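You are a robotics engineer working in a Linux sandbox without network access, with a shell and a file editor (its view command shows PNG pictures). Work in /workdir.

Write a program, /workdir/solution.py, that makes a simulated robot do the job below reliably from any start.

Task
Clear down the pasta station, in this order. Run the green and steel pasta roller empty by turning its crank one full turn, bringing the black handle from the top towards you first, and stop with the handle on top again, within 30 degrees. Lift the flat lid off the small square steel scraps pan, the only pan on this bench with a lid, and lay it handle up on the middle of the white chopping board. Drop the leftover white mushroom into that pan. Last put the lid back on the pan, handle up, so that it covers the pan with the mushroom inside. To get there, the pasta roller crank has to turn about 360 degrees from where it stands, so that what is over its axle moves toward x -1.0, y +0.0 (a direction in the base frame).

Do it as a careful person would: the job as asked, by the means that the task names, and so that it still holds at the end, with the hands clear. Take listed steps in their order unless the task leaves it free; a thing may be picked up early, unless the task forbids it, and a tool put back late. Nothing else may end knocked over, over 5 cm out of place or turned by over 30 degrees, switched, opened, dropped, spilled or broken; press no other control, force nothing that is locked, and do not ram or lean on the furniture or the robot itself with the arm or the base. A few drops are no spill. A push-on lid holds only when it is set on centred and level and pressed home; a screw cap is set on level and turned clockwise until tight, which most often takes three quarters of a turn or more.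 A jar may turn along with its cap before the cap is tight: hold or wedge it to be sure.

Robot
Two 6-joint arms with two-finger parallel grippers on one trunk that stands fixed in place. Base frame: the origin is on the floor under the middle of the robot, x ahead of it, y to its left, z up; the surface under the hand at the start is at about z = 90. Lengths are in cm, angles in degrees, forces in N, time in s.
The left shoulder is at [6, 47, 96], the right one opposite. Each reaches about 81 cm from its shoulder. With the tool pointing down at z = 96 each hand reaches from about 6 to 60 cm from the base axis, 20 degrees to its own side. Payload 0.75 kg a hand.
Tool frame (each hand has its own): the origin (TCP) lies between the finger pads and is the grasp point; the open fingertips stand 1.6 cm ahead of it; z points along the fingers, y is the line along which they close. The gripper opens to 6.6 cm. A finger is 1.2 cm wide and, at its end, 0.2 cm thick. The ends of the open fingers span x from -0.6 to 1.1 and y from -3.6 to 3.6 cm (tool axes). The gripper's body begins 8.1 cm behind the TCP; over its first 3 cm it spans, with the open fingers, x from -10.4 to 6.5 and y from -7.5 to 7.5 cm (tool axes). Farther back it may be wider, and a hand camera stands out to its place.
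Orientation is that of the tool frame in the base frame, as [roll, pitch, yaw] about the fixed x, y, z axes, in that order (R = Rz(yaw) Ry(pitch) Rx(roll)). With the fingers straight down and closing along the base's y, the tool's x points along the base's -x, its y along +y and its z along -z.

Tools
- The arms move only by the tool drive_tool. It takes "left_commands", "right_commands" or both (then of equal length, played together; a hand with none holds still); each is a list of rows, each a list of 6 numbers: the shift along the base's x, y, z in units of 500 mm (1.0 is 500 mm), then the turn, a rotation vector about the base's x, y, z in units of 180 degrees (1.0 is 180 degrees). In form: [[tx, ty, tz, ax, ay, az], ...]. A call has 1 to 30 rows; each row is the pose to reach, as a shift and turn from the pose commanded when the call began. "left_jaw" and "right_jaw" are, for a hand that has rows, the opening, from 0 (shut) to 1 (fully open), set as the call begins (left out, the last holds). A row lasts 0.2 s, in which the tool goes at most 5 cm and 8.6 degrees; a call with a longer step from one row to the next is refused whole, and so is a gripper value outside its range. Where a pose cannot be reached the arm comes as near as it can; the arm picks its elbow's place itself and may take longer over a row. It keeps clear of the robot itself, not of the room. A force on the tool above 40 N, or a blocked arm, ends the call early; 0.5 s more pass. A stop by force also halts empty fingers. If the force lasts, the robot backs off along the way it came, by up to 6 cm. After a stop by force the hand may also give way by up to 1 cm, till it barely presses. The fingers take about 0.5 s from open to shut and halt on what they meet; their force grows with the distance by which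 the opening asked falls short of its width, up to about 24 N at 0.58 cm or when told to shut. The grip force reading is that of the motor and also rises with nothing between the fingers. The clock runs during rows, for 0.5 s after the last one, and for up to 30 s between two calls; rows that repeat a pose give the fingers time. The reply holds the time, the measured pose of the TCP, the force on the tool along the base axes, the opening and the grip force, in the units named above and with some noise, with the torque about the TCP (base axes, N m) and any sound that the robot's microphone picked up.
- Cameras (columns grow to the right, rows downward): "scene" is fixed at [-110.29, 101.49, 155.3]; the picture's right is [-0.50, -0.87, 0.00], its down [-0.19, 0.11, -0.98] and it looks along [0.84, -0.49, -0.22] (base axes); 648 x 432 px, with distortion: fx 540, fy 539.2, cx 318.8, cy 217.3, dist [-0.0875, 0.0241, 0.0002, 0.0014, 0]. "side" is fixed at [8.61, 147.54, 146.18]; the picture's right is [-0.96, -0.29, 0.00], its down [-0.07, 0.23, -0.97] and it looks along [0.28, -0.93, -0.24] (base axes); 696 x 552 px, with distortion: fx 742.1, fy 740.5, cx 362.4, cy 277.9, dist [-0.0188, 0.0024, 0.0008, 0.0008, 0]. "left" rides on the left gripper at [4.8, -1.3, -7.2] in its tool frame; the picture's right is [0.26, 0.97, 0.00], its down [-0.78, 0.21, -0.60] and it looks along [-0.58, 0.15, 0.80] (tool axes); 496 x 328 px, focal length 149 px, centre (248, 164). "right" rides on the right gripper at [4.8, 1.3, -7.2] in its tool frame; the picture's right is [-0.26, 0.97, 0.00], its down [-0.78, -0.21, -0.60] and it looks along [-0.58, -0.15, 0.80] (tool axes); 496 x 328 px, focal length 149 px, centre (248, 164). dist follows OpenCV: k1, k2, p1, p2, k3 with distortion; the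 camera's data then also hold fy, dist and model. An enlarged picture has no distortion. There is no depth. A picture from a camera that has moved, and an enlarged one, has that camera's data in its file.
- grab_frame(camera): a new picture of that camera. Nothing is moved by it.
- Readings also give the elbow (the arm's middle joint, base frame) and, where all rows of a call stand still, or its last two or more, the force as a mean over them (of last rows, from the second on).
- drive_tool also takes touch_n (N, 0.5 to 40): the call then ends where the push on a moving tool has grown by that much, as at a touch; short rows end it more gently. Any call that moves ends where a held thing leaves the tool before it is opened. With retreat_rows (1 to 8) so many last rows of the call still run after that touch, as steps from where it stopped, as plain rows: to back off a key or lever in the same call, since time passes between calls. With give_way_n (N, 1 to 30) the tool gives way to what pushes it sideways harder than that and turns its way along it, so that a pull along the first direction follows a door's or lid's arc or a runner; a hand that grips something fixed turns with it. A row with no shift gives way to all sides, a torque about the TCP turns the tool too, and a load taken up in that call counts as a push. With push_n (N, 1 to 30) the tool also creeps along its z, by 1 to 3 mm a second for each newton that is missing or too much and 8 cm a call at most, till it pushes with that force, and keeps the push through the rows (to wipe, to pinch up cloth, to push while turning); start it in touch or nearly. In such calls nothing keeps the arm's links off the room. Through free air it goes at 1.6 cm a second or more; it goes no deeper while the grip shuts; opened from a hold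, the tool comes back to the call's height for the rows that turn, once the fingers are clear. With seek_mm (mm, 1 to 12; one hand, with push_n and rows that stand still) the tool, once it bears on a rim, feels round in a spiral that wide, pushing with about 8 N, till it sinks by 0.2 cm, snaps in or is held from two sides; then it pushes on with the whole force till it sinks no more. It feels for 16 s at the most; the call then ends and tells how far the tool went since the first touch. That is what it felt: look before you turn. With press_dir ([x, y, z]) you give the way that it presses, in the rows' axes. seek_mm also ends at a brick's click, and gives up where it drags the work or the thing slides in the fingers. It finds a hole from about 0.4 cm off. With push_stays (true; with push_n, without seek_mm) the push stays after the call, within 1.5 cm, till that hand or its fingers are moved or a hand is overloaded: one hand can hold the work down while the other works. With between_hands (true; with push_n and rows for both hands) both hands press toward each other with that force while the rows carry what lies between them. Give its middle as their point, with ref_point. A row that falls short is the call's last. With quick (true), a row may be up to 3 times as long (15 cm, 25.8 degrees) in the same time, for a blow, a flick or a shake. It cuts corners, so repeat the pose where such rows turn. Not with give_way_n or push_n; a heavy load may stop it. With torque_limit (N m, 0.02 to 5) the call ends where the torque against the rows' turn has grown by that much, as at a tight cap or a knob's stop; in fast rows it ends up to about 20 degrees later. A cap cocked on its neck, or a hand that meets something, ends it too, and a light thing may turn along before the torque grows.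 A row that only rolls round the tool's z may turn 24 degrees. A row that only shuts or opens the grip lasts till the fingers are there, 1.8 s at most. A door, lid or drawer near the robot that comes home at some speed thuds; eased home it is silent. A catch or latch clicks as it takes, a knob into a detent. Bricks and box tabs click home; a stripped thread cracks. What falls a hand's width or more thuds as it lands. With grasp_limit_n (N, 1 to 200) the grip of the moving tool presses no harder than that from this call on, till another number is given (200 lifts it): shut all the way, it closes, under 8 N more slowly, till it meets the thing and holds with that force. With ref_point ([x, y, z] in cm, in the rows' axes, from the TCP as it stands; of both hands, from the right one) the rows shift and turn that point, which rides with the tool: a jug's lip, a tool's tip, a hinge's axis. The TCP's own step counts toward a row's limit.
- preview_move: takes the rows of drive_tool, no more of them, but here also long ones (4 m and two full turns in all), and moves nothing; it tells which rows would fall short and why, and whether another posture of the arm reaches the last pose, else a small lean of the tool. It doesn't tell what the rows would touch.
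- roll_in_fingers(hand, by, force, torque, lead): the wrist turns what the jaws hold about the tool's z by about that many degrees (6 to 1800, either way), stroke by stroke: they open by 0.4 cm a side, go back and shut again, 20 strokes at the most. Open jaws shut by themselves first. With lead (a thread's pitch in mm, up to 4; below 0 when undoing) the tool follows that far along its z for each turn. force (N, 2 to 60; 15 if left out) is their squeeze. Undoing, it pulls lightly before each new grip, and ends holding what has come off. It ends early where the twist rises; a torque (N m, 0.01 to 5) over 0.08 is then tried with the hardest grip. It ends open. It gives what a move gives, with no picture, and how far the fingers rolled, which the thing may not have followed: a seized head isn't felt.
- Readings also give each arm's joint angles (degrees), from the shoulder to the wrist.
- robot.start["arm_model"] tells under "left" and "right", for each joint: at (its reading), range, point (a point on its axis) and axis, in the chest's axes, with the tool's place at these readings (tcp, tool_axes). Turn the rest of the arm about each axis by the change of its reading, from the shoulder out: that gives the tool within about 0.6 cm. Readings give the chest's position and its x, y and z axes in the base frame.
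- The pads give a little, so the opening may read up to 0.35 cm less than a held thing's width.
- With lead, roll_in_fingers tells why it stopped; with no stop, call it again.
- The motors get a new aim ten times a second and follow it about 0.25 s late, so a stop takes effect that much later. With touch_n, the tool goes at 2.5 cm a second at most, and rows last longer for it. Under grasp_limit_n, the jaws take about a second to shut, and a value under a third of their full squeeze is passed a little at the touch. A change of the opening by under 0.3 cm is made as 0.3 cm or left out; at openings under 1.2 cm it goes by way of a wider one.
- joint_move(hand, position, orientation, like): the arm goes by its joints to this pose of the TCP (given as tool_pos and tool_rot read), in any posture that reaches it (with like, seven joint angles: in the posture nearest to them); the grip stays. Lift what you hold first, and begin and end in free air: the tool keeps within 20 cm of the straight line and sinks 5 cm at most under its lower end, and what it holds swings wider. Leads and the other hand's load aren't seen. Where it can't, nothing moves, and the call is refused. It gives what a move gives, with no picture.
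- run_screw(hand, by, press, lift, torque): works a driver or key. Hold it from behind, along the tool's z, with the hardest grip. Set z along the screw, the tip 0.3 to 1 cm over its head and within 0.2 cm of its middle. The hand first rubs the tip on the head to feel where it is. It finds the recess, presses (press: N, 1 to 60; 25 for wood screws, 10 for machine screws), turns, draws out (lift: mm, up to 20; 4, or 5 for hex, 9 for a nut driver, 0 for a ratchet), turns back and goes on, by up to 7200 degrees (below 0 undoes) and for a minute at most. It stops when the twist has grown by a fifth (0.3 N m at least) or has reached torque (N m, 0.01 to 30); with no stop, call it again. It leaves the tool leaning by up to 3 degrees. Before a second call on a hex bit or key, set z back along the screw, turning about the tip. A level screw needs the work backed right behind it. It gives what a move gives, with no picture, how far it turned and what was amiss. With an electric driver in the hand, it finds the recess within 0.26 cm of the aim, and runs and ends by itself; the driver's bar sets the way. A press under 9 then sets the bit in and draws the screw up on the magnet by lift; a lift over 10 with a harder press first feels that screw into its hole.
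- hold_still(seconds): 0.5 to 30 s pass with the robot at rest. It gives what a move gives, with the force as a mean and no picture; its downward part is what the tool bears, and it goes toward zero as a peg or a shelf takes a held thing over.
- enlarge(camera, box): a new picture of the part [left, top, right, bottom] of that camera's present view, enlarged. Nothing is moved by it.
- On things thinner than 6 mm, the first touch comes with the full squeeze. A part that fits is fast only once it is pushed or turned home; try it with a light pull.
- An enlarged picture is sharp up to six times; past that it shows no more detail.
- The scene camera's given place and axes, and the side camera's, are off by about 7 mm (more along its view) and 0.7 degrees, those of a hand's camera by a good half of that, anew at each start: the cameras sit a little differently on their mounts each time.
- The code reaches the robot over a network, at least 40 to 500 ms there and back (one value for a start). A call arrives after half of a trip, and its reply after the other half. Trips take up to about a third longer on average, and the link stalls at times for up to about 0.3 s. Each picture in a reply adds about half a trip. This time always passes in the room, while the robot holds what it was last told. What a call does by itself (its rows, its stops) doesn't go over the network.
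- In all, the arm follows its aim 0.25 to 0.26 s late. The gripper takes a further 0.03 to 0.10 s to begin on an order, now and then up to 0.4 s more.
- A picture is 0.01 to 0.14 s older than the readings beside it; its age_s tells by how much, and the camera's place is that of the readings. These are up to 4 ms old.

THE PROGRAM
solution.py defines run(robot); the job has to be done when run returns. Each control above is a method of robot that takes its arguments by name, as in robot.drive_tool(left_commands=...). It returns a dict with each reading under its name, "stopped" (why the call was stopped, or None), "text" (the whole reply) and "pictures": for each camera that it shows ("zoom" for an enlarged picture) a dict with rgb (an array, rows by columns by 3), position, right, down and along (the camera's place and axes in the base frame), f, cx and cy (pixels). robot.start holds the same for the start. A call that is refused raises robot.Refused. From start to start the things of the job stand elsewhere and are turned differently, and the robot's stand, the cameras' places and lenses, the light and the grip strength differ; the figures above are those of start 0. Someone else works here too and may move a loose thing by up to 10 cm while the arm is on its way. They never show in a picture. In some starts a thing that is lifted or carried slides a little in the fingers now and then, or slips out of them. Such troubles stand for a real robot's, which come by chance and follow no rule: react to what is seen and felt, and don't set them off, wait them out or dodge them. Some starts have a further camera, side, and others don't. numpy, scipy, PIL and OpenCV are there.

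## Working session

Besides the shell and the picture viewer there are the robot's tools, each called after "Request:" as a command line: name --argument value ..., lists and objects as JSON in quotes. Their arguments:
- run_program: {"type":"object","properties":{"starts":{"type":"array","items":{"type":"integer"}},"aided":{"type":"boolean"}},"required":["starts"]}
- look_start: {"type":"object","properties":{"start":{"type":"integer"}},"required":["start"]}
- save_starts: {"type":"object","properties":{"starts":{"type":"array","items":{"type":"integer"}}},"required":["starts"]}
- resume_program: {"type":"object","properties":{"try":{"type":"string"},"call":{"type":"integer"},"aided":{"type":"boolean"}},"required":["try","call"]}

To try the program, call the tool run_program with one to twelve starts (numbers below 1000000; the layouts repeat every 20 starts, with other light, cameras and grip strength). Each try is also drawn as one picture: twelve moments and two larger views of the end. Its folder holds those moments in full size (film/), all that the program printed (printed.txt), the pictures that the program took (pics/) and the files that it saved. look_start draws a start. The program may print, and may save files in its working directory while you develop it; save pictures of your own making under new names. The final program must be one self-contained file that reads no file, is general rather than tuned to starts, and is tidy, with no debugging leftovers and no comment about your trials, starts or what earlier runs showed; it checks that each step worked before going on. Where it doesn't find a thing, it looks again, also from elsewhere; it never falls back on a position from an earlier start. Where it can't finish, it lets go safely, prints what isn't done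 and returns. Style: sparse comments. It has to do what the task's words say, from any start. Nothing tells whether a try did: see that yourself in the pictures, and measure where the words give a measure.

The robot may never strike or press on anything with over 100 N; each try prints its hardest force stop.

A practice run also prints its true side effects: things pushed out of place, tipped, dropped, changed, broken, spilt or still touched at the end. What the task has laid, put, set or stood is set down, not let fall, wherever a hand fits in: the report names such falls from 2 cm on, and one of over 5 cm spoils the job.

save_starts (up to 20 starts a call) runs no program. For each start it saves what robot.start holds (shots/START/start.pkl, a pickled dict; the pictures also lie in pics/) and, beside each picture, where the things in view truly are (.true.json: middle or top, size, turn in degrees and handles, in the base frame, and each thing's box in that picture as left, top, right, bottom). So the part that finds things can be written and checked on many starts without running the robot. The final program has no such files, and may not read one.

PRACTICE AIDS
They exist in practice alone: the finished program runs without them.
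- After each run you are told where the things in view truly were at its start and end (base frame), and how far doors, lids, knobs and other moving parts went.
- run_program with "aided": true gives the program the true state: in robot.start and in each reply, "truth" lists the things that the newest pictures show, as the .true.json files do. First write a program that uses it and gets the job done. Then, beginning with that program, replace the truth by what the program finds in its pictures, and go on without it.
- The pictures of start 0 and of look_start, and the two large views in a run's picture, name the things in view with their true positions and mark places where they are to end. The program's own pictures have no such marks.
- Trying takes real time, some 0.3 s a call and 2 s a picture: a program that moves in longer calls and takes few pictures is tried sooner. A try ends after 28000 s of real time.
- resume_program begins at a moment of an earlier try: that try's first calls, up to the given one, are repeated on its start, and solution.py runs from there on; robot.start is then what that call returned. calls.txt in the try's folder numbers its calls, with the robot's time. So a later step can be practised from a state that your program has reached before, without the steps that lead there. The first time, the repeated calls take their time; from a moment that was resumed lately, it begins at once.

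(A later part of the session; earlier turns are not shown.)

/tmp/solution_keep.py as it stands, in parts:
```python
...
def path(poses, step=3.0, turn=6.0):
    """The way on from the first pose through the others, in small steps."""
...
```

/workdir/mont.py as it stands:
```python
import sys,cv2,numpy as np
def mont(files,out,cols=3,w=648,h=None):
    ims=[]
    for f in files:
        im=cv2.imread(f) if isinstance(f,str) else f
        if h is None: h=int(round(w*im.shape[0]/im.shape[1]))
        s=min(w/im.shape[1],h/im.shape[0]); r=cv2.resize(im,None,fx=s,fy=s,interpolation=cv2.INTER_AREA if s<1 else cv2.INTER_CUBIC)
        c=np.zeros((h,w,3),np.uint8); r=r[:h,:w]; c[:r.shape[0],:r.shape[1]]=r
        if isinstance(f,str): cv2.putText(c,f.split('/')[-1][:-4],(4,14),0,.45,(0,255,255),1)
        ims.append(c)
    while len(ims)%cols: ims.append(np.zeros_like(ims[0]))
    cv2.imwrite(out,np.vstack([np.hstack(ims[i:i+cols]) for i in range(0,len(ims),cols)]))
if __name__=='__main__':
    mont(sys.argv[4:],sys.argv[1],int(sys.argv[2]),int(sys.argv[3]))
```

Request:
run_program --starts '[1006,1007,1008,1009,1011,1014,1015,1017,1018,1019]'

```text
start 1006: the program ran to its end; ended at 345 s after 173 calls; force stops 0; side effects: none; picture: runs/030_start1006/film.png
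truly, at the start (base frame, cm): pasta roller crank middle [58.5, 31.9, 108.9], turned to 0.0 degrees (shut 0.0, open 360.0); sixth-size lid middle [48.0, 4.0, 98.1], turned 0.0 degrees; white prep board middle [46.0, -25.0, 90.6], turned 90.0 degrees; mushroom middle [47.0, 25.1, 91.5], turned 43.0 degrees; sixth-size pan middle [48.0, 4.0, 93.2], turned 0.0 degrees; front pasta roll middle [54.3, 47.0, 101.5], turned to 0.0 degrees (shut 0.0, open 360.0); pizza base middle [44.0, -55.0, 90.3], turned 0.0 degrees; back pasta roll middle [58.5, 47.0, 101.5], turned to 0.0 degrees (shut 0.0, open 360.0); ramekin of garlic oil middle [37.0, -73.0, 92.0], turned 0.0 degrees; washed lettuce heart middle [67.2, -51.0, 92.4], turned 30.0 degrees
truly, at the end (base frame, cm): pasta roller crank middle [58.6, 31.9, 108.9], turned to 359.6 degrees (shut 0.0, open 360.0); sixth-size lid middle [47.8, 3.7, 98.1], turned 0.0 degrees; white prep board middle [46.0, -25.0, 90.6], turned 90.0 degrees; mushroom middle [49.4, 3.5, 91.9], turned 25.0 degrees; sixth-size pan middle [48.0, 4.0, 93.2], turned 0.0 degrees; front pasta roll middle [54.3, 47.0, 101.5], turned to -359.6 degrees (shut 0.0, open 360.0); back pasta roll middle [58.5, 47.0, 101.5], turned to 359.6 degrees (shut 0.0, open 360.0)
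truly, parts that move: pasta roller crank turns from 0 (shut) to 360 (open) degrees: 0 at the start, -1.6 to 359.6 on the way, 359.6 at the end; front pasta roll turns from 0 (shut) to 360 (open) degrees: 0 at the start, -359.6 to 1.6 on the way, -359.6 at the end; back pasta roll turns from 0 (shut) to 360 (open) degrees: 0 at the start, -1.6 to 359.6 on the way, 359.6 at the end; stand mixer speed dial turns from 0 (shut) to 120 (open) degrees: 0 at the start, 0 to 0 on the way, 0 at the end; stand mixer head turns from 0 (shut) to 50 (open) degrees: 0 at the start, 0 to 0 on the way, 0 at the end; stand mixer beater turns from 0 (shut) to 180 (open) degrees: 0 at the start, 0 to 0 on the way, 0 at the end

start 1007: the program ran to its end; ended at 431 s after 223 calls; force stops 0; side effects: none; picture: runs/030_start1007/film.png
truly, at the start (base frame, cm): pasta roller crank middle [58.5, 36.9, 108.9], turned to 0.0 degrees (shut 0.0, open 360.0); sixth-size lid middle [48.0, 9.0, 98.1], turned 0.0 degrees; white prep board middle [46.0, -20.0, 90.6], turned 90.0 degrees; mushroom middle [55.0, 23.6, 91.5], turned -91.0 degrees; sixth-size pan middle [48.0, 9.0, 93.2], turned 0.0 degrees; pizza base middle [44.0, -50.0, 90.3], turned 0.0 degrees; ramekin of garlic oil middle [37.0, -68.0, 92.0], turned 0.0 degrees; measuring jug middle [43.0, -80.0, 97.2], turned 90.0 degrees; front pasta roll middle [54.3, 52.0, 101.5], turned to 0.0 degrees (shut 0.0, open 360.0); washed lettuce heart middle [67.2, -46.0, 92.4], turned 30.0 degrees; washed lettuce heart middle [67.3, -55.1, 92.4], turned 15.0 degrees; third-size pan middle [67.0, -55.0, 93.2], turned 90.0 degrees
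truly, at the end (base frame, cm): pasta roller crank middle [58.5, 36.9, 108.9], turned to 360.2 degrees (shut 0.0, open 360.0); sixth-size lid middle [47.9, 9.0, 98.1], turned 2.0 degrees; white prep board middle [46.0, -20.0, 90.6], turned 90.0 degrees; mushroom middle [49.5, 8.3, 91.9], turned -94.0 degrees; sixth-size pan middle [48.0, 9.0, 93.2], turned 0.0 degrees; front pasta roll middle [54.3, 52.0, 101.5], turned to -360.2 degrees (shut 0.0, open 360.0); pizza base middle [44.0, -50.0, 90.3], turned 0.0 degrees
truly, parts that move: pasta roller crank turns from 0 (shut) to 360 (open) degrees: 0 at the start, -1.1 to 360.2 on the way, 360.2 at the end; front pasta roll turns from 0 (shut) to 360 (open) degrees: 0 at the start, -360.2 to 1.1 on the way, -360.2 at the end; back pasta roll turns from 0 (shut) to 360 (open) degrees: 0 at the start, -1.1 to 360.2 on the way, 360.2 at the end; stand mixer speed dial turns from 0 (shut) to 120 (open) degrees: 0 at the start, 0 to 0 on the way, 0 at the end; stand mixer head turns from 0 (shut) to 50 (open) degrees: 0 at the start, 0 to 0 on the way, 0 at the end; stand mixer beater turns from 0 (shut) to 180 (open) degrees: 0 at the start, 0 to 0 on the way, 0 at the end

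start 1008: the program ran to its end; ended at 426 s after 246 calls; force stops 0; side effects: none; picture: runs/030_start1008/film.png
truly, at the start (base frame, cm): pasta roller crank middle [63.5, 41.9, 108.9], turned to 0.0 degrees (shut 0.0, open 360.0); sixth-size lid middle [53.0, 14.0, 98.1], turned 0.0 degrees; white prep board middle [51.0, -15.0, 90.6], turned 90.0 degrees; mushroom middle [58.1, 28.1, 91.5], turned -59.0 degrees; sixth-size pan middle [53.0, 14.0, 93.2], turned 0.0 degrees; ramekin of garlic oil middle [42.0, -63.0, 92.0], turned 0.0 degrees; pizza base middle [49.0, -45.0, 90.3], turned 0.0 degrees; measuring jug middle [48.0, -75.0, 97.2], turned 90.0 degrees
truly, at the end (base frame, cm): pasta roller crank middle [63.3, 41.9, 108.9], turned to 361.2 degrees (shut 0.0, open 360.0); sixth-size lid middle [52.6, 13.9, 98.1], turned 1.0 degrees; white prep board middle [51.0, -15.0, 90.6], turned 90.0 degrees; mushroom middle [53.8, 13.6, 91.9], turned -46.0 degrees; sixth-size pan middle [53.0, 14.0, 93.2], turned 0.0 degrees; pizza base middle [49.0, -45.0, 90.3], turned 0.0 degrees
truly, parts that move: pasta roller crank turns from 0 (shut) to 360 (open) degrees: 0 at the start, -0.5 to 361.2 on the way, 361.2 at the end; front pasta roll turns from 0 (shut) to 360 (open) degrees: 0 at the start, -361.2 to 0.5 on the way, -361.2 at the end; stand mixer speed dial turns from 0 (shut) to 120 (open) degrees: 0 at the start, 0 to 0 on the way, 0 at the end; back pasta roll turns from 0 (shut) to 360 (open) degrees: 0 at the start, -0.5 to 361.2 on the way, 361.2 at the end; stand mixer head turns from 0 (shut) to 50 (open) degrees: 0 at the start, 0 to 0 on the way, 0 at the end; stand mixer beater turns from 0 (shut) to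 180 (open) degrees: 0 at the start, 0 to 0 on the way, 0 at the end

start 1009: the program ran to its end; ended at 451 s after 212 calls; force stops 0; side effects: none; picture: runs/030_start1009/film.png
truly, at the start (base frame, cm): pasta roller crank middle [58.5, 36.9, 108.9], turned to 0.0 degrees (shut 0.0, open 360.0); sixth-size lid middle [48.0, 9.0, 98.1], turned 0.0 degrees; white prep board middle [46.0, -20.0, 90.6], turned 90.0 degrees; mushroom middle [47.7, 29.2, 91.5], turned -168.0 degrees; sixth-size pan middle [48.0, 9.0, 93.2], turned 0.0 degrees; pizza base middle [44.0, -50.0, 90.3], turned 0.0 degrees; ramekin of garlic oil middle [37.0, -68.0, 92.0], turned 0.0 degrees; measuring jug middle [43.0, -80.0, 97.2], turned 90.0 degrees; washed lettuce heart middle [67.2, -46.0, 92.4], turned 30.0 degrees; front pasta roll middle [54.3, 52.0, 101.5], turned to 0.0 degrees (shut 0.0, open 360.0); washed lettuce heart middle [67.3, -55.1, 92.4], turned 15.0 degrees; third-size pan middle [67.0, -55.0, 93.2], turned 90.0 degrees
truly, at the end (base frame, cm): pasta roller crank middle [58.3, 36.9, 108.9], turned to 361.5 degrees (shut 0.0, open 360.0); sixth-size lid middle [47.9, 8.7, 98.1], turned 2.0 degrees; white prep board middle [46.0, -20.0, 90.6], turned 90.0 degrees; mushroom middle [49.5, 9.1, 91.9], turned -164.0 degrees; sixth-size pan middle [48.0, 9.0, 93.2], turned 0.0 degrees; front pasta roll middle [54.3, 52.0, 101.5], turned to -361.5 degrees (shut 0.0, open 360.0); pizza base middle [44.0, -50.0, 90.3], turned 0.0 degrees
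truly, parts that move: pasta roller crank turns from 0 (shut) to 360 (open) degrees: 0 at the start, 0 to 361.5 on the way, 361.5 at the end; front pasta roll turns from 0 (shut) to 360 (open) degrees: 0 at the start, -361.5 to 0 on the way, -361.5 at the end; back pasta roll turns from 0 (shut) to 360 (open) degrees: 0 at the start, 0 to 361.5 on the way, 361.5 at the end; stand mixer speed dial turns from 0 (shut) to 120 (open) degrees: 0 at the start, 0 to 0 on the way, 0 at the end; stand mixer head turns from 0 (shut) to 50 (open) degrees: 0 at the start, 0 to 0 on the way, 0 at the end; stand mixer beater turns from 0 (shut) to 180 (open) degrees: 0 at the start, 0 to 0 on the way, 0 at the end

start 1011: the program ran to its end; ended at 418 s after 227 calls; force stops 0; side effects: none; picture: runs/030_start1011/film.png
truly, at the start (base frame, cm): pasta roller crank middle [58.5, 36.9, 108.9], turned to 0.0 degrees (shut 0.0, open 360.0); sixth-size lid middle [48.0, 9.0, 98.1], turned 0.0 degrees; white prep board middle [46.0, -20.0, 90.6], turned 90.0 degrees; mushroom middle [42.4, 30.3, 91.5], turned 1.0 degrees; sixth-size pan middle [48.0, 9.0, 93.2], turned 0.0 degrees; pizza base middle [44.0, -50.0, 90.3], turned 0.0 degrees; ramekin of garlic oil middle [37.0, -68.0, 92.0], turned 0.0 degrees; measuring jug middle [43.0, -80.0, 97.2], turned 90.0 degrees; front pasta roll middle [54.3, 52.0, 101.5], turned to 0.0 degrees (shut 0.0, open 360.0); washed lettuce heart middle [67.2, -46.0, 92.4], turned 30.0 degrees; washed lettuce heart middle [67.3, -55.1, 92.4], turned 15.0 degrees; third-size pan middle [67.0, -55.0, 93.2], turned 90.0 degrees
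truly, at the end (base frame, cm): pasta roller crank middle [58.5, 36.9, 108.9], turned to 360.2 degrees (shut 0.0, open 360.0); sixth-size lid middle [47.9, 9.0, 98.1], turned 1.0 degrees; white prep board middle [46.0, -20.0, 90.6], turned 90.0 degrees; mushroom middle [49.6, 8.2, 91.9], turned -12.0 degrees; sixth-size pan middle [48.0, 9.0, 93.2], turned 0.0 degrees; front pasta roll middle [54.3, 52.0, 101.5], turned to -360.2 degrees (shut 0.0, open 360.0); pizza base middle [44.0, -50.0, 90.3], turned 0.0 degrees
truly, parts that move: pasta roller crank turns from 0 (shut) to 360 (open) degrees: 0 at the start, -0.2 to 360.2 on the way, 360.2 at the end; front pasta roll turns from 0 (shut) to 360 (open) degrees: 0 at the start, -360.2 to 0.2 on the way, -360.2 at the end; back pasta roll turns from 0 (shut) to 360 (open) degrees: 0 at the start, -0.2 to 360.2 on the way, 360.2 at the end; stand mixer speed dial turns from 0 (shut) to 120 (open) degrees: 0 at the start, 0 to 0 on the way, 0 at the end; stand mixer head turns from 0 (shut) to 50 (open) degrees: 0 at the start, 0 to 0 on the way, 0 at the end; stand mixer beater turns from 0 (shut) to 180 (open) degrees: 0 at the start, 0 to 0 on the way, 0 at the end

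start 1014: the program ran to its end; ended at 441 s after 220 calls; force stops 0; side effects: none; picture: runs/030_start1014/film.png
truly, at the start (base frame, cm): pasta roller crank middle [58.5, 31.9, 108.9], turned to 0.0 degrees (shut 0.0, open 360.0); sixth-size lid middle [48.0, 4.0, 98.1], turned 0.0 degrees; white prep board middle [46.0, -25.0, 90.6], turned 90.0 degrees; mushroom middle [50.8, 20.2, 91.5], turned 48.0 degrees; sixth-size pan middle [48.0, 4.0, 93.2], turned 0.0 degrees; pizza base middle [44.0, -55.0, 90.3], turned 0.0 degrees; ramekin of garlic oil middle [37.0, -73.0, 92.0], turned 0.0 degrees; front pasta roll middle [54.3, 47.0, 101.5], turned to 0.0 degrees (shut 0.0, open 360.0); washed lettuce heart middle [67.2, -51.0, 92.4], turned 30.0 degrees; measuring jug middle [43.0, -85.0, 97.2], turned 90.0 degrees
truly, at the end (base frame, cm): pasta roller crank middle [58.5, 31.9, 108.9], turned to 359.7 degrees (shut 0.0, open 360.0); sixth-size lid middle [48.4, 4.2, 98.1], turned 1.0 degrees; white prep board middle [46.0, -25.0, 90.6], turned 90.0 degrees; mushroom middle [50.1, 2.3, 91.9], turned 36.0 degrees; sixth-size pan middle [48.0, 4.0, 93.2], turned 0.0 degrees; front pasta roll middle [54.3, 47.0, 101.5], turned to -359.7 degrees (shut 0.0, open 360.0); back pasta roll middle [58.5, 47.0, 101.5], turned to 359.7 degrees (shut 0.0, open 360.0)
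truly, parts that move: pasta roller crank turns from 0 (shut) to 360 (open) degrees: 0 at the start, -0.5 to 359.7 on the way, 359.7 at the end; front pasta roll turns from 0 (shut) to 360 (open) degrees: 0 at the start, -359.7 to 0.5 on the way, -359.7 at the end; back pasta roll turns from 0 (shut) to 360 (open) degrees: 0 at the start, -0.5 to 359.7 on the way, 359.7 at the end; stand mixer speed dial turns from 0 (shut) to 120 (open) degrees: 0 at the start, 0 to 0 on the way, 0 at the end; stand mixer head turns from 0 (shut) to 50 (open) degrees: 0 at the start, 0 to 0 on the way, 0 at the end; stand mixer beater turns from 0 (shut) to 180 (open) degrees: 0 at the start, 0 to 0 on the way, 0 at the end

start 1015: the program ran to its end; ended at 389 s after 215 calls; force stops 0; side effects: none; picture: runs/030_start1015/film.png
truly, at the start (base frame, cm): pasta roller crank middle [58.5, 36.9, 108.9], turned to 0.0 degrees (shut 0.0, open 360.0); sixth-size lid middle [48.0, 9.0, 98.1], turned 0.0 degrees; white prep board middle [46.0, -20.0, 90.6], turned 90.0 degrees; mushroom middle [41.2, 33.9, 91.5], turned 145.0 degrees; sixth-size pan middle [48.0, 9.0, 93.2], turned 0.0 degrees; pizza base middle [44.0, -50.0, 90.3], turned 0.0 degrees; ramekin of garlic oil middle [37.0, -68.0, 92.0], turned 0.0 degrees; measuring jug middle [43.0, -80.0, 97.2], turned 90.0 degrees; front pasta roll middle [54.3, 52.0, 101.5], turned to 0.0 degrees (shut 0.0, open 360.0); washed lettuce heart middle [67.2, -46.0, 92.4], turned 30.0 degrees; washed lettuce heart middle [67.3, -55.1, 92.4], turned 15.0 degrees; third-size pan middle [67.0, -55.0, 93.2], turned 90.0 degrees
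truly, at the end (base frame, cm): pasta roller crank middle [58.4, 36.9, 108.9], turned to 360.6 degrees (shut 0.0, open 360.0); sixth-size lid middle [47.9, 8.9, 98.1], turned 2.0 degrees; white prep board middle [46.0, -20.0, 90.6], turned 90.0 degrees; mushroom middle [49.5, 9.5, 91.9], turned 151.0 degrees; sixth-size pan middle [48.0, 9.0, 93.2], turned 0.0 degrees; front pasta roll middle [54.3, 52.0, 101.5], turned to -360.6 degrees (shut 0.0, open 360.0); pizza base middle [44.0, -50.0, 90.3], turned 0.0 degrees
truly, parts that move: pasta roller crank turns from 0 (shut) to 360 (open) degrees: 0 at the start, -0.2 to 360.6 on the way, 360.6 at the end; front pasta roll turns from 0 (shut) to 360 (open) degrees: 0 at the start, -360.6 to 0.2 on the way, -360.6 at the end; back pasta roll turns from 0 (shut) to 360 (open) degrees: 0 at the start, -0.2 to 360.6 on the way, 360.6 at the end; stand mixer speed dial turns from 0 (shut) to 120 (open) degrees: 0 at the start, 0 to 0 on the way, 0 at the end; stand mixer head turns from 0 (shut) to 50 (open) degrees: 0 at the start, 0 to 0 on the way, 0 at the end; stand mixer beater turns from 0 (shut) to 180 (open) degrees: 0 at the start, 0 to 0 on the way, 0 at the end

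start 1017: the program ran to its end; ended at 409 s after 221 calls; force stops 0; side effects: none; picture: runs/030_start1017/film.png
truly, at the start (base frame, cm): pasta roller crank middle [58.5, 41.9, 108.9], turned to 0.0 degrees (shut 0.0, open 360.0); sixth-size lid middle [48.0, 14.0, 98.1], turned 0.0 degrees; white prep board middle [46.0, -15.0, 90.6], turned 90.0 degrees; mushroom middle [30.7, 29.6, 91.5], turned -117.0 degrees; sixth-size pan middle [48.0, 14.0, 93.2], turned 0.0 degrees; pizza base middle [44.0, -45.0, 90.3], turned 0.0 degrees; ramekin of garlic oil middle [37.0, -63.0, 92.0], turned 0.0 degrees; measuring jug middle [43.0, -75.0, 97.2], turned 90.0 degrees; front pasta roll middle [54.3, 57.0, 101.5], turned to 0.0 degrees (shut 0.0, open 360.0); washed lettuce heart middle [67.3, -50.1, 92.4], turned 15.0 degrees; third-size pan middle [67.0, -50.0, 93.2], turned 90.0 degrees; washed lettuce heart middle [67.2, -41.0, 92.4], turned 30.0 degrees
truly, at the end (base frame, cm): pasta roller crank middle [58.6, 41.9, 108.9], turned to 359.5 degrees (shut 0.0, open 360.0); sixth-size lid middle [47.5, 14.2, 98.1], turned 1.0 degrees; white prep board middle [46.0, -15.0, 90.6], turned 90.0 degrees; mushroom middle [48.9, 13.6, 91.9], turned -116.0 degrees; sixth-size pan middle [48.0, 14.0, 93.2], turned 0.0 degrees; pizza base middle [44.0, -45.0, 90.3], turned 0.0 degrees; front pasta roll middle [54.3, 57.0, 101.5], turned to -359.5 degrees (shut 0.0, open 360.0)
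truly, parts that move: pasta roller crank turns from 0 (shut) to 360 (open) degrees: 0 at the start, 0 to 359.5 on the way, 359.5 at the end; front pasta roll turns from 0 (shut) to 360 (open) degrees: 0 at the start, -359.5 to 0 on the way, -359.5 at the end; back pasta roll turns from 0 (shut) to 360 (open) degrees: 0 at the start, 0 to 359.5 on the way, 359.5 at the end; stand mixer speed dial turns from 0 (shut) to 120 (open) degrees: 0 at the start, 0 to 0 on the way, 0 at the end; stand mixer head turns from 0 (shut) to 50 (open) degrees: 0 at the start, 0 to 0 on the way, 0 at the end; stand mixer beater turns from 0 (shut) to 180 (open) degrees: 0 at the start, 0 to 0 on the way, 0 at the end

start 1018: the program ran to its end; ended at 409 s after 236 calls; force stops 2, the hardest at 40 N; side effects: none; picture: runs/030_start1018/film.png
truly, at the start (base frame, cm): pasta roller crank middle [63.5, 41.9, 108.9], turned to 0.0 degrees (shut 0.0, open 360.0); sixth-size lid middle [53.0, 14.0, 98.1], turned 0.0 degrees; white prep board middle [51.0, -15.0, 90.6], turned 90.0 degrees; mushroom middle [44.7, 39.7, 91.5], turned 83.0 degrees; sixth-size pan middle [53.0, 14.0, 93.2], turned 0.0 degrees; ramekin of garlic oil middle [42.0, -63.0, 92.0], turned 0.0 degrees; pizza base middle [49.0, -45.0, 90.3], turned 0.0 degrees; measuring jug middle [48.0, -75.0, 97.2], turned 90.0 degrees; front pasta roll middle [59.3, 57.0, 101.5], turned to 0.0 degrees (shut 0.0, open 360.0)
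truly, at the end (base frame, cm): pasta roller crank middle [63.3, 41.9, 108.9], turned to 361.2 degrees (shut 0.0, open 360.0); sixth-size lid middle [52.8, 13.9, 98.1], turned -179.0 degrees; white prep board middle [51.0, -15.0, 90.6], turned 90.0 degrees; mushroom middle [55.3, 13.9, 91.9], turned 87.0 degrees; sixth-size pan middle [53.0, 14.0, 93.2], turned 0.0 degrees; pizza base middle [49.0, -45.0, 90.3], turned 0.0 degrees
truly, parts that move: pasta roller crank turns from 0 (shut) to 360 (open) degrees: 0 at the start, -0.9 to 361.2 on the way, 361.2 at the end; front pasta roll turns from 0 (shut) to 360 (open) degrees: 0 at the start, -361.2 to 0.9 on the way, -361.2 at the end; stand mixer speed dial turns from 0 (shut) to 120 (open) degrees: 0 at the start, 0 to 0 on the way, 0 at the end; back pasta roll turns from 0 (shut) to 360 (open) degrees: 0 at the start, -0.9 to 361.2 on the way, 361.2 at the end; stand mixer head turns from 0 (shut) to 50 (open) degrees: 0 at the start, 0 to 0 on the way, 0 at the end; stand mixer beater turns from 0 (shut) to 180 (open) degrees: 0 at the start, 0 to 0 on the way, 0 at the end

start 1019: the program ran to its end; ended at 367 s after 209 calls; force stops 0; side effects: none; picture: runs/030_start1019/film.png
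truly, at the start (base frame, cm): pasta roller crank middle [58.5, 41.9, 108.9], turned to 0.0 degrees (shut 0.0, open 360.0); sixth-size lid middle [48.0, 14.0, 98.1], turned 0.0 degrees; white prep board middle [46.0, -15.0, 90.6], turned 90.0 degrees; mushroom middle [41.5, 40.7, 91.5], turned 76.0 degrees; sixth-size pan middle [48.0, 14.0, 93.2], turned 0.0 degrees; pizza base middle [44.0, -45.0, 90.3], turned 0.0 degrees; ramekin of garlic oil middle [37.0, -63.0, 92.0], turned 0.0 degrees; measuring jug middle [43.0, -75.0, 97.2], turned 90.0 degrees; washed lettuce heart middle [67.3, -50.1, 92.4], turned 15.0 degrees; third-size pan middle [67.0, -50.0, 93.2], turned 90.0 degrees; washed lettuce heart middle [67.2, -41.0, 92.4], turned 30.0 degrees; front pasta roll middle [54.3, 57.0, 101.5], turned to 0.0 degrees (shut 0.0, open 360.0)
truly, at the end (base frame, cm): pasta roller crank middle [58.8, 41.9, 108.9], turned to 357.5 degrees (shut 0.0, open 360.0); sixth-size lid middle [47.7, 14.0, 98.1], turned -179.0 degrees; white prep board middle [46.0, -15.0, 90.6], turned 90.0 degrees; mushroom middle [48.7, 14.2, 91.9], turned 74.0 degrees; sixth-size pan middle [48.0, 14.0, 93.2], turned 0.0 degrees; pizza base middle [44.0, -45.0, 90.3], turned 0.0 degrees
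truly, parts that move: pasta roller crank turns from 0 (shut) to 360 (open) degrees: 0 at the start, -1.9 to 357.5 on the way, 357.5 at the end; front pasta roll turns from 0 (shut) to 360 (open) degrees: 0 at the start, -357.5 to 1.9 on the way, -357.5 at the end; back pasta roll turns from 0 (shut) to 360 (open) degrees: 0 at the start, -1.9 to 357.5 on the way, 357.5 at the end; stand mixer speed dial turns from 0 (shut) to 120 (open) degrees: 0 at the start, 0 to 0 on the way, 0 at the end; stand mixer head turns from 0 (shut) to 50 (open) degrees: 0 at the start, 0 to 0 on the way, 0 at the end; stand mixer beater turns from 0 (shut) to 180 (open) degrees: 0 at the start, 0 to 0 on the way, 0 at the end
```

```bash
cd /workdir; for d in runs/030_*; do echo $d: $(ls $d/pics | grep png | grep -v '^000' | grep -v zoom | sed 's/.png//; s/_left/L/; s/_right/R/' | tr '\n' ' '); echo "   printed: $(cat $d/printed.txt | head -3)"; done
```

```text
runs/030_start1006: 004L 008L 012L 016L 020L 023L 027R 031R 037L 044L 127L 131R 134R 143R 152R 154R 157L 161L 169L 178L 180L 184R 188R 191R 199R 207R
   printed: 
runs/030_start1007: 004L 008L 012L 015L 019L 023L 027R 030R 037L 042L 126L 129L 132L 143L 157R 161R 171R 180R 182R 186L 190L 198L 206L 208L 212R 215R 226R 238L 241L 245L 254L 263L
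   printed: 
runs/030_start1008: 004L 007L 011L 015L 019L 022L 026R 029R 035L 038L 126L 129L 132L 142L 157R 161R 168R 171R 174R 178R 188R 198R 200R 203L 207L 215L 224L 226L 230R 234R 243R 257L 260L 266L 276L 285L
   printed: 
runs/030_start1009: 004L 008L 012L 016L 020L 023L 027R 031R 037L 042L 109L 112L 115L 125L 139R 144R 155R 164R 166R 169L 173L 181L 188L 191L 195R 198R 209R 223L 226L 229L 239L 251L
   printed: 
runs/030_start1011: 004L 008L 012L 015L 019L 023L 026R 030R 036L 041L 123L 126L 131L 140L 154R 157R 168R 177R 179R 182L 186L 194L 203L 205L 210R 213R 223R 234L 237L 241L 253L 265L
   printed: 
runs/030_start1014: 004L 008L 012L 016L 020L 023L 027R 031R 037L 042L 120L 125R 129R 137R 148R 150R 153L 158L 166L 175L 177L 181R 185R 189R 197R 205R 210L 214L 222L 233L 236L 241L 248L 259L
   printed: 
runs/030_start1015: 004L 008L 011L 015L 019L 023L 025L 028L 031R 035R 040L 045L 115L 117L 122L 131L 144R 147R 158R 167R 169R 172L 176L 185L 192L 194L 199R 202R 212R 224L 228L 232L 241L 251L
   printed: 
runs/030_start1017: 004L 008L 012L 015L 019L 023L 027L 030L 034L 037L 040L 044R 048R 054L 057L 123L 127L 130L 138L 151R 156R 164R 174R 176R 180L 184L 192L 201L 203L 207R 211R 222R 235L 238L 242L 250L 258L
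   printed: 
runs/030_start1018: 004L 008L 011L 015L 019L 022L 026R 029R 035L 038L 138L 141L 144L 155L 166R 171R 181R 189R 192R 195L 200L 208L 217L 219L 224R 230R 240R 250L 253L 257L 265L 273L
   printed: 
runs/030_start1019: 004L 007L 011L 015L 018L 022L 024L 027L 030R 034R 039L 043L 114L 117L 120L 130L 143R 146R 157R 167R 169R 172L 176L 184L 192L 194L 198R 203R 210R 220L 224L 227L 234L 244L
   printed: 
```

```bash
cd /workdir && python3 - <<'E'
import glob,cv2
from mont import mont
pick={1006:152,1007:180,1008:198,1009:164,1011:177,1014:148,1015:167,1017:174,1018:189,1019:167}
ims=[]
for s,n in pick.items():
    im=cv2.imread(f'runs/030_start{s}/pics/{n+1:03d}_zoom.png')
    cv2.putText(im,str(s),(5,30),0,1.0,(0,255,255),2); ims.append(im)
mont(ims,'/tmp/m030c.png',4,480)
def row(s,ns):
    out=[]
    for n in ns:
        f=glob.glob(f'runs/030_start{s}/pics/{n:03d}_*.png')[0]
        im=cv2.imread(f)[::-1,::-1].copy(); cv2.putText(im,f'{s}:{n}',(5,24),0,0.8,(0,255,255),2); out.append(im)
    return out
ims=row(1008,[142,157,161,168,171,174,178,188])+row(1006,[184,188,191,199])+row(1014,[181,185,189,197,205,210,214,222,233,236,241,248])
mont(ims,'/tmp/m030d.png',4,480)
E
```

```text
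[ WARN:0@0.047] global loadsave.cpp:275 findDecoder imread_('runs/030_start1018/pics/190_zoom.png'): can't open/read file: check file path/integrity
Traceback (most recent call last):
  File "<stdin>", line 8, in <module>
  File "/workdir/mont.py", line 7, in mont
    s=min(w/im.shape[1],h/im.shape[0]); r=cv2.resize(im,None,fx=s,fy=s,interpolation=cv2.INTER_AREA if s<1 else cv2.INTER_CUBIC)
            ^^^^^^^^
AttributeError: 'NoneType' object has no attribute 'shape'
```

View /tmp/m030c.png

```text
The path /tmp/m030c.png does not exist. Please provide a valid path.
```

View /tmp/m030d.png

```text
The path /tmp/m030d.png does not exist. Please provide a valid path.
```

```bash
cd /workdir && cat > /tmp/mm.py <<'E'
import glob,cv2,sys
sys.path.insert(0,'/workdir')
from mont import mont
pick={1006:152,1007:180,1008:198,1009:164,1011:177,1014:148,1015:167,1017:174,1018:189,1019:167}
ims=[]
for s,n in pick.items():
    f=[f for f in sorted(glob.glob(f'runs/030_start{s}/pics/*_zoom.png')) if int(f.split('/')[-1][:3])>n][0]
    im=cv2.imread(f)
    cv2.putText(im,str(s),(5,30),0,1.0,(0,255,255),2); ims.append(im)
mont(ims,'/tmp/m030c.png',4,480)
def row(s,ns):
    out=[]
    for n in ns:
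        f=glob.glob(f'runs/030_start{s}/pics/{n:03d}_*.png')[0]
        im=cv2.imread(f)[::-1,::-1].copy(); cv2.putText(im,f'{s}:{n}',(5,24),0,0.8,(0,255,255),2); out.append(im)
    return out
ims=row(1008,[142,157,161,168,171,174,178,188])+row(1006,[184,188,191,199])+row(1014,[181,185,189,197,205,210,214,222,233,236,241,248])
mont(ims,'/tmp/m030d.png',4,480)
E
python3 /tmp/mm.py
```

```text
(no output)
```

View /tmp/m030c.png

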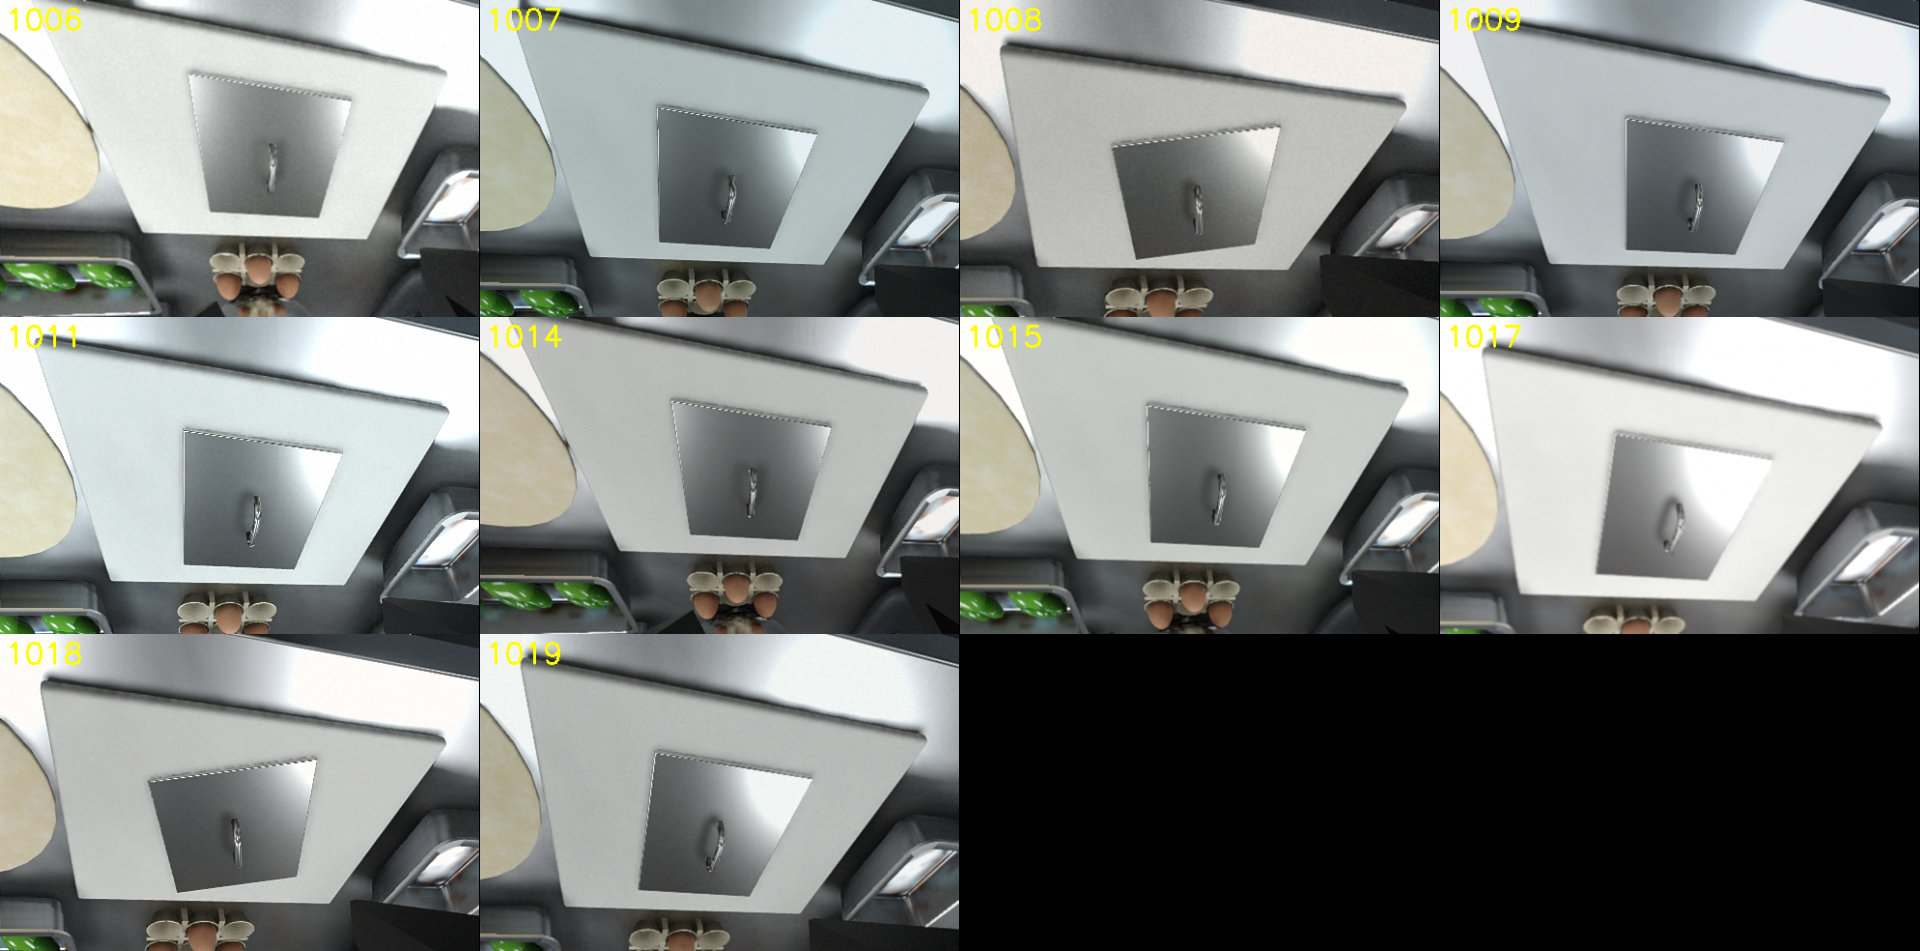

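View /tmp/m030d.png

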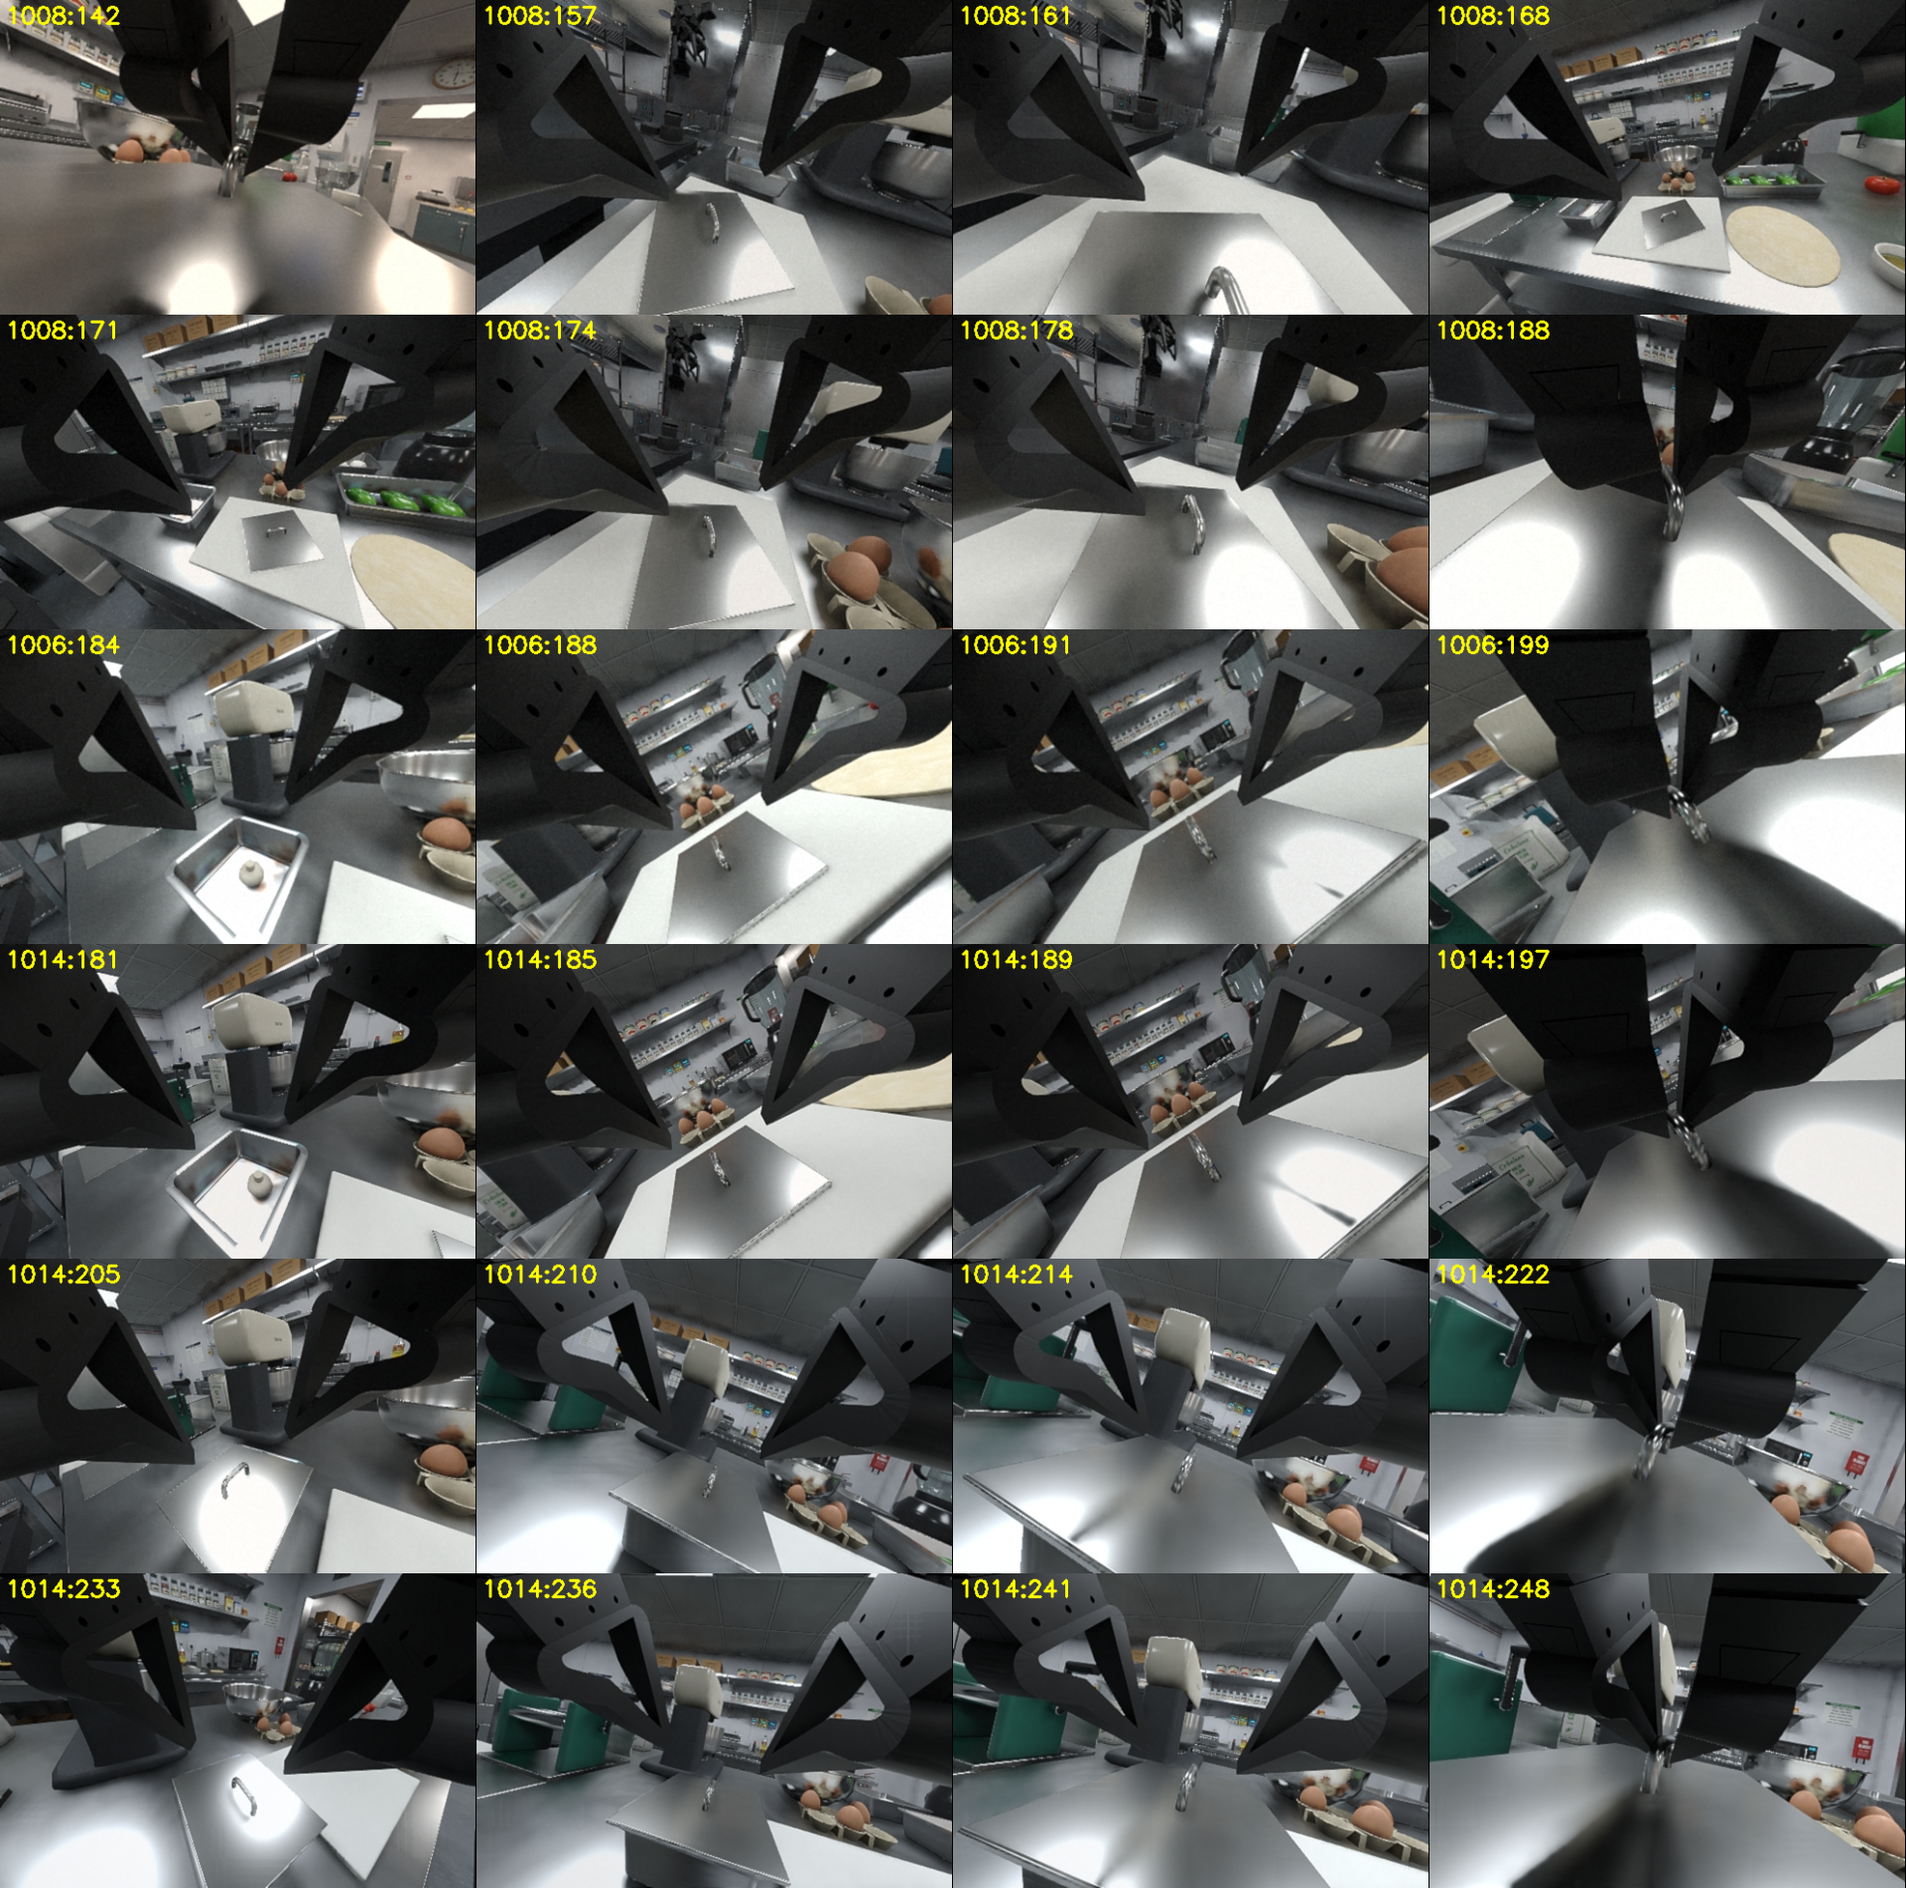

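```bash
cd /workdir && cat > /tmp/mm2.py <<'E'
import glob,cv2,sys
sys.path.insert(0,'/workdir')
from mont import mont
def row(s,ns):
    out=[]
    for n in ns:
        f=glob.glob(f'runs/029_start{s}/pics/{n:03d}_*.png')[0]
        im=cv2.imread(f)[::-1,::-1].copy(); cv2.putText(im,f'{s}:{n}',(5,24),0,0.8,(0,255,255),2); out.append(im)
    return out
ims=row(1004,[234,241,254,257,260,268])+row(1005,[175,178,189,192,196,200,203,217,219,221,224,229])+row(1002,[223,226,230,233,236,246])+row(1003,[163,167,172,176,179,190])+row(1012,[174,178,193,196,200,208])+row(1016,[156,159,162,166,175,256])
mont(ims,'/tmp/m029d.png',6,330)
E
python3 /tmp/mm2.py
```

```text
(no output)
```

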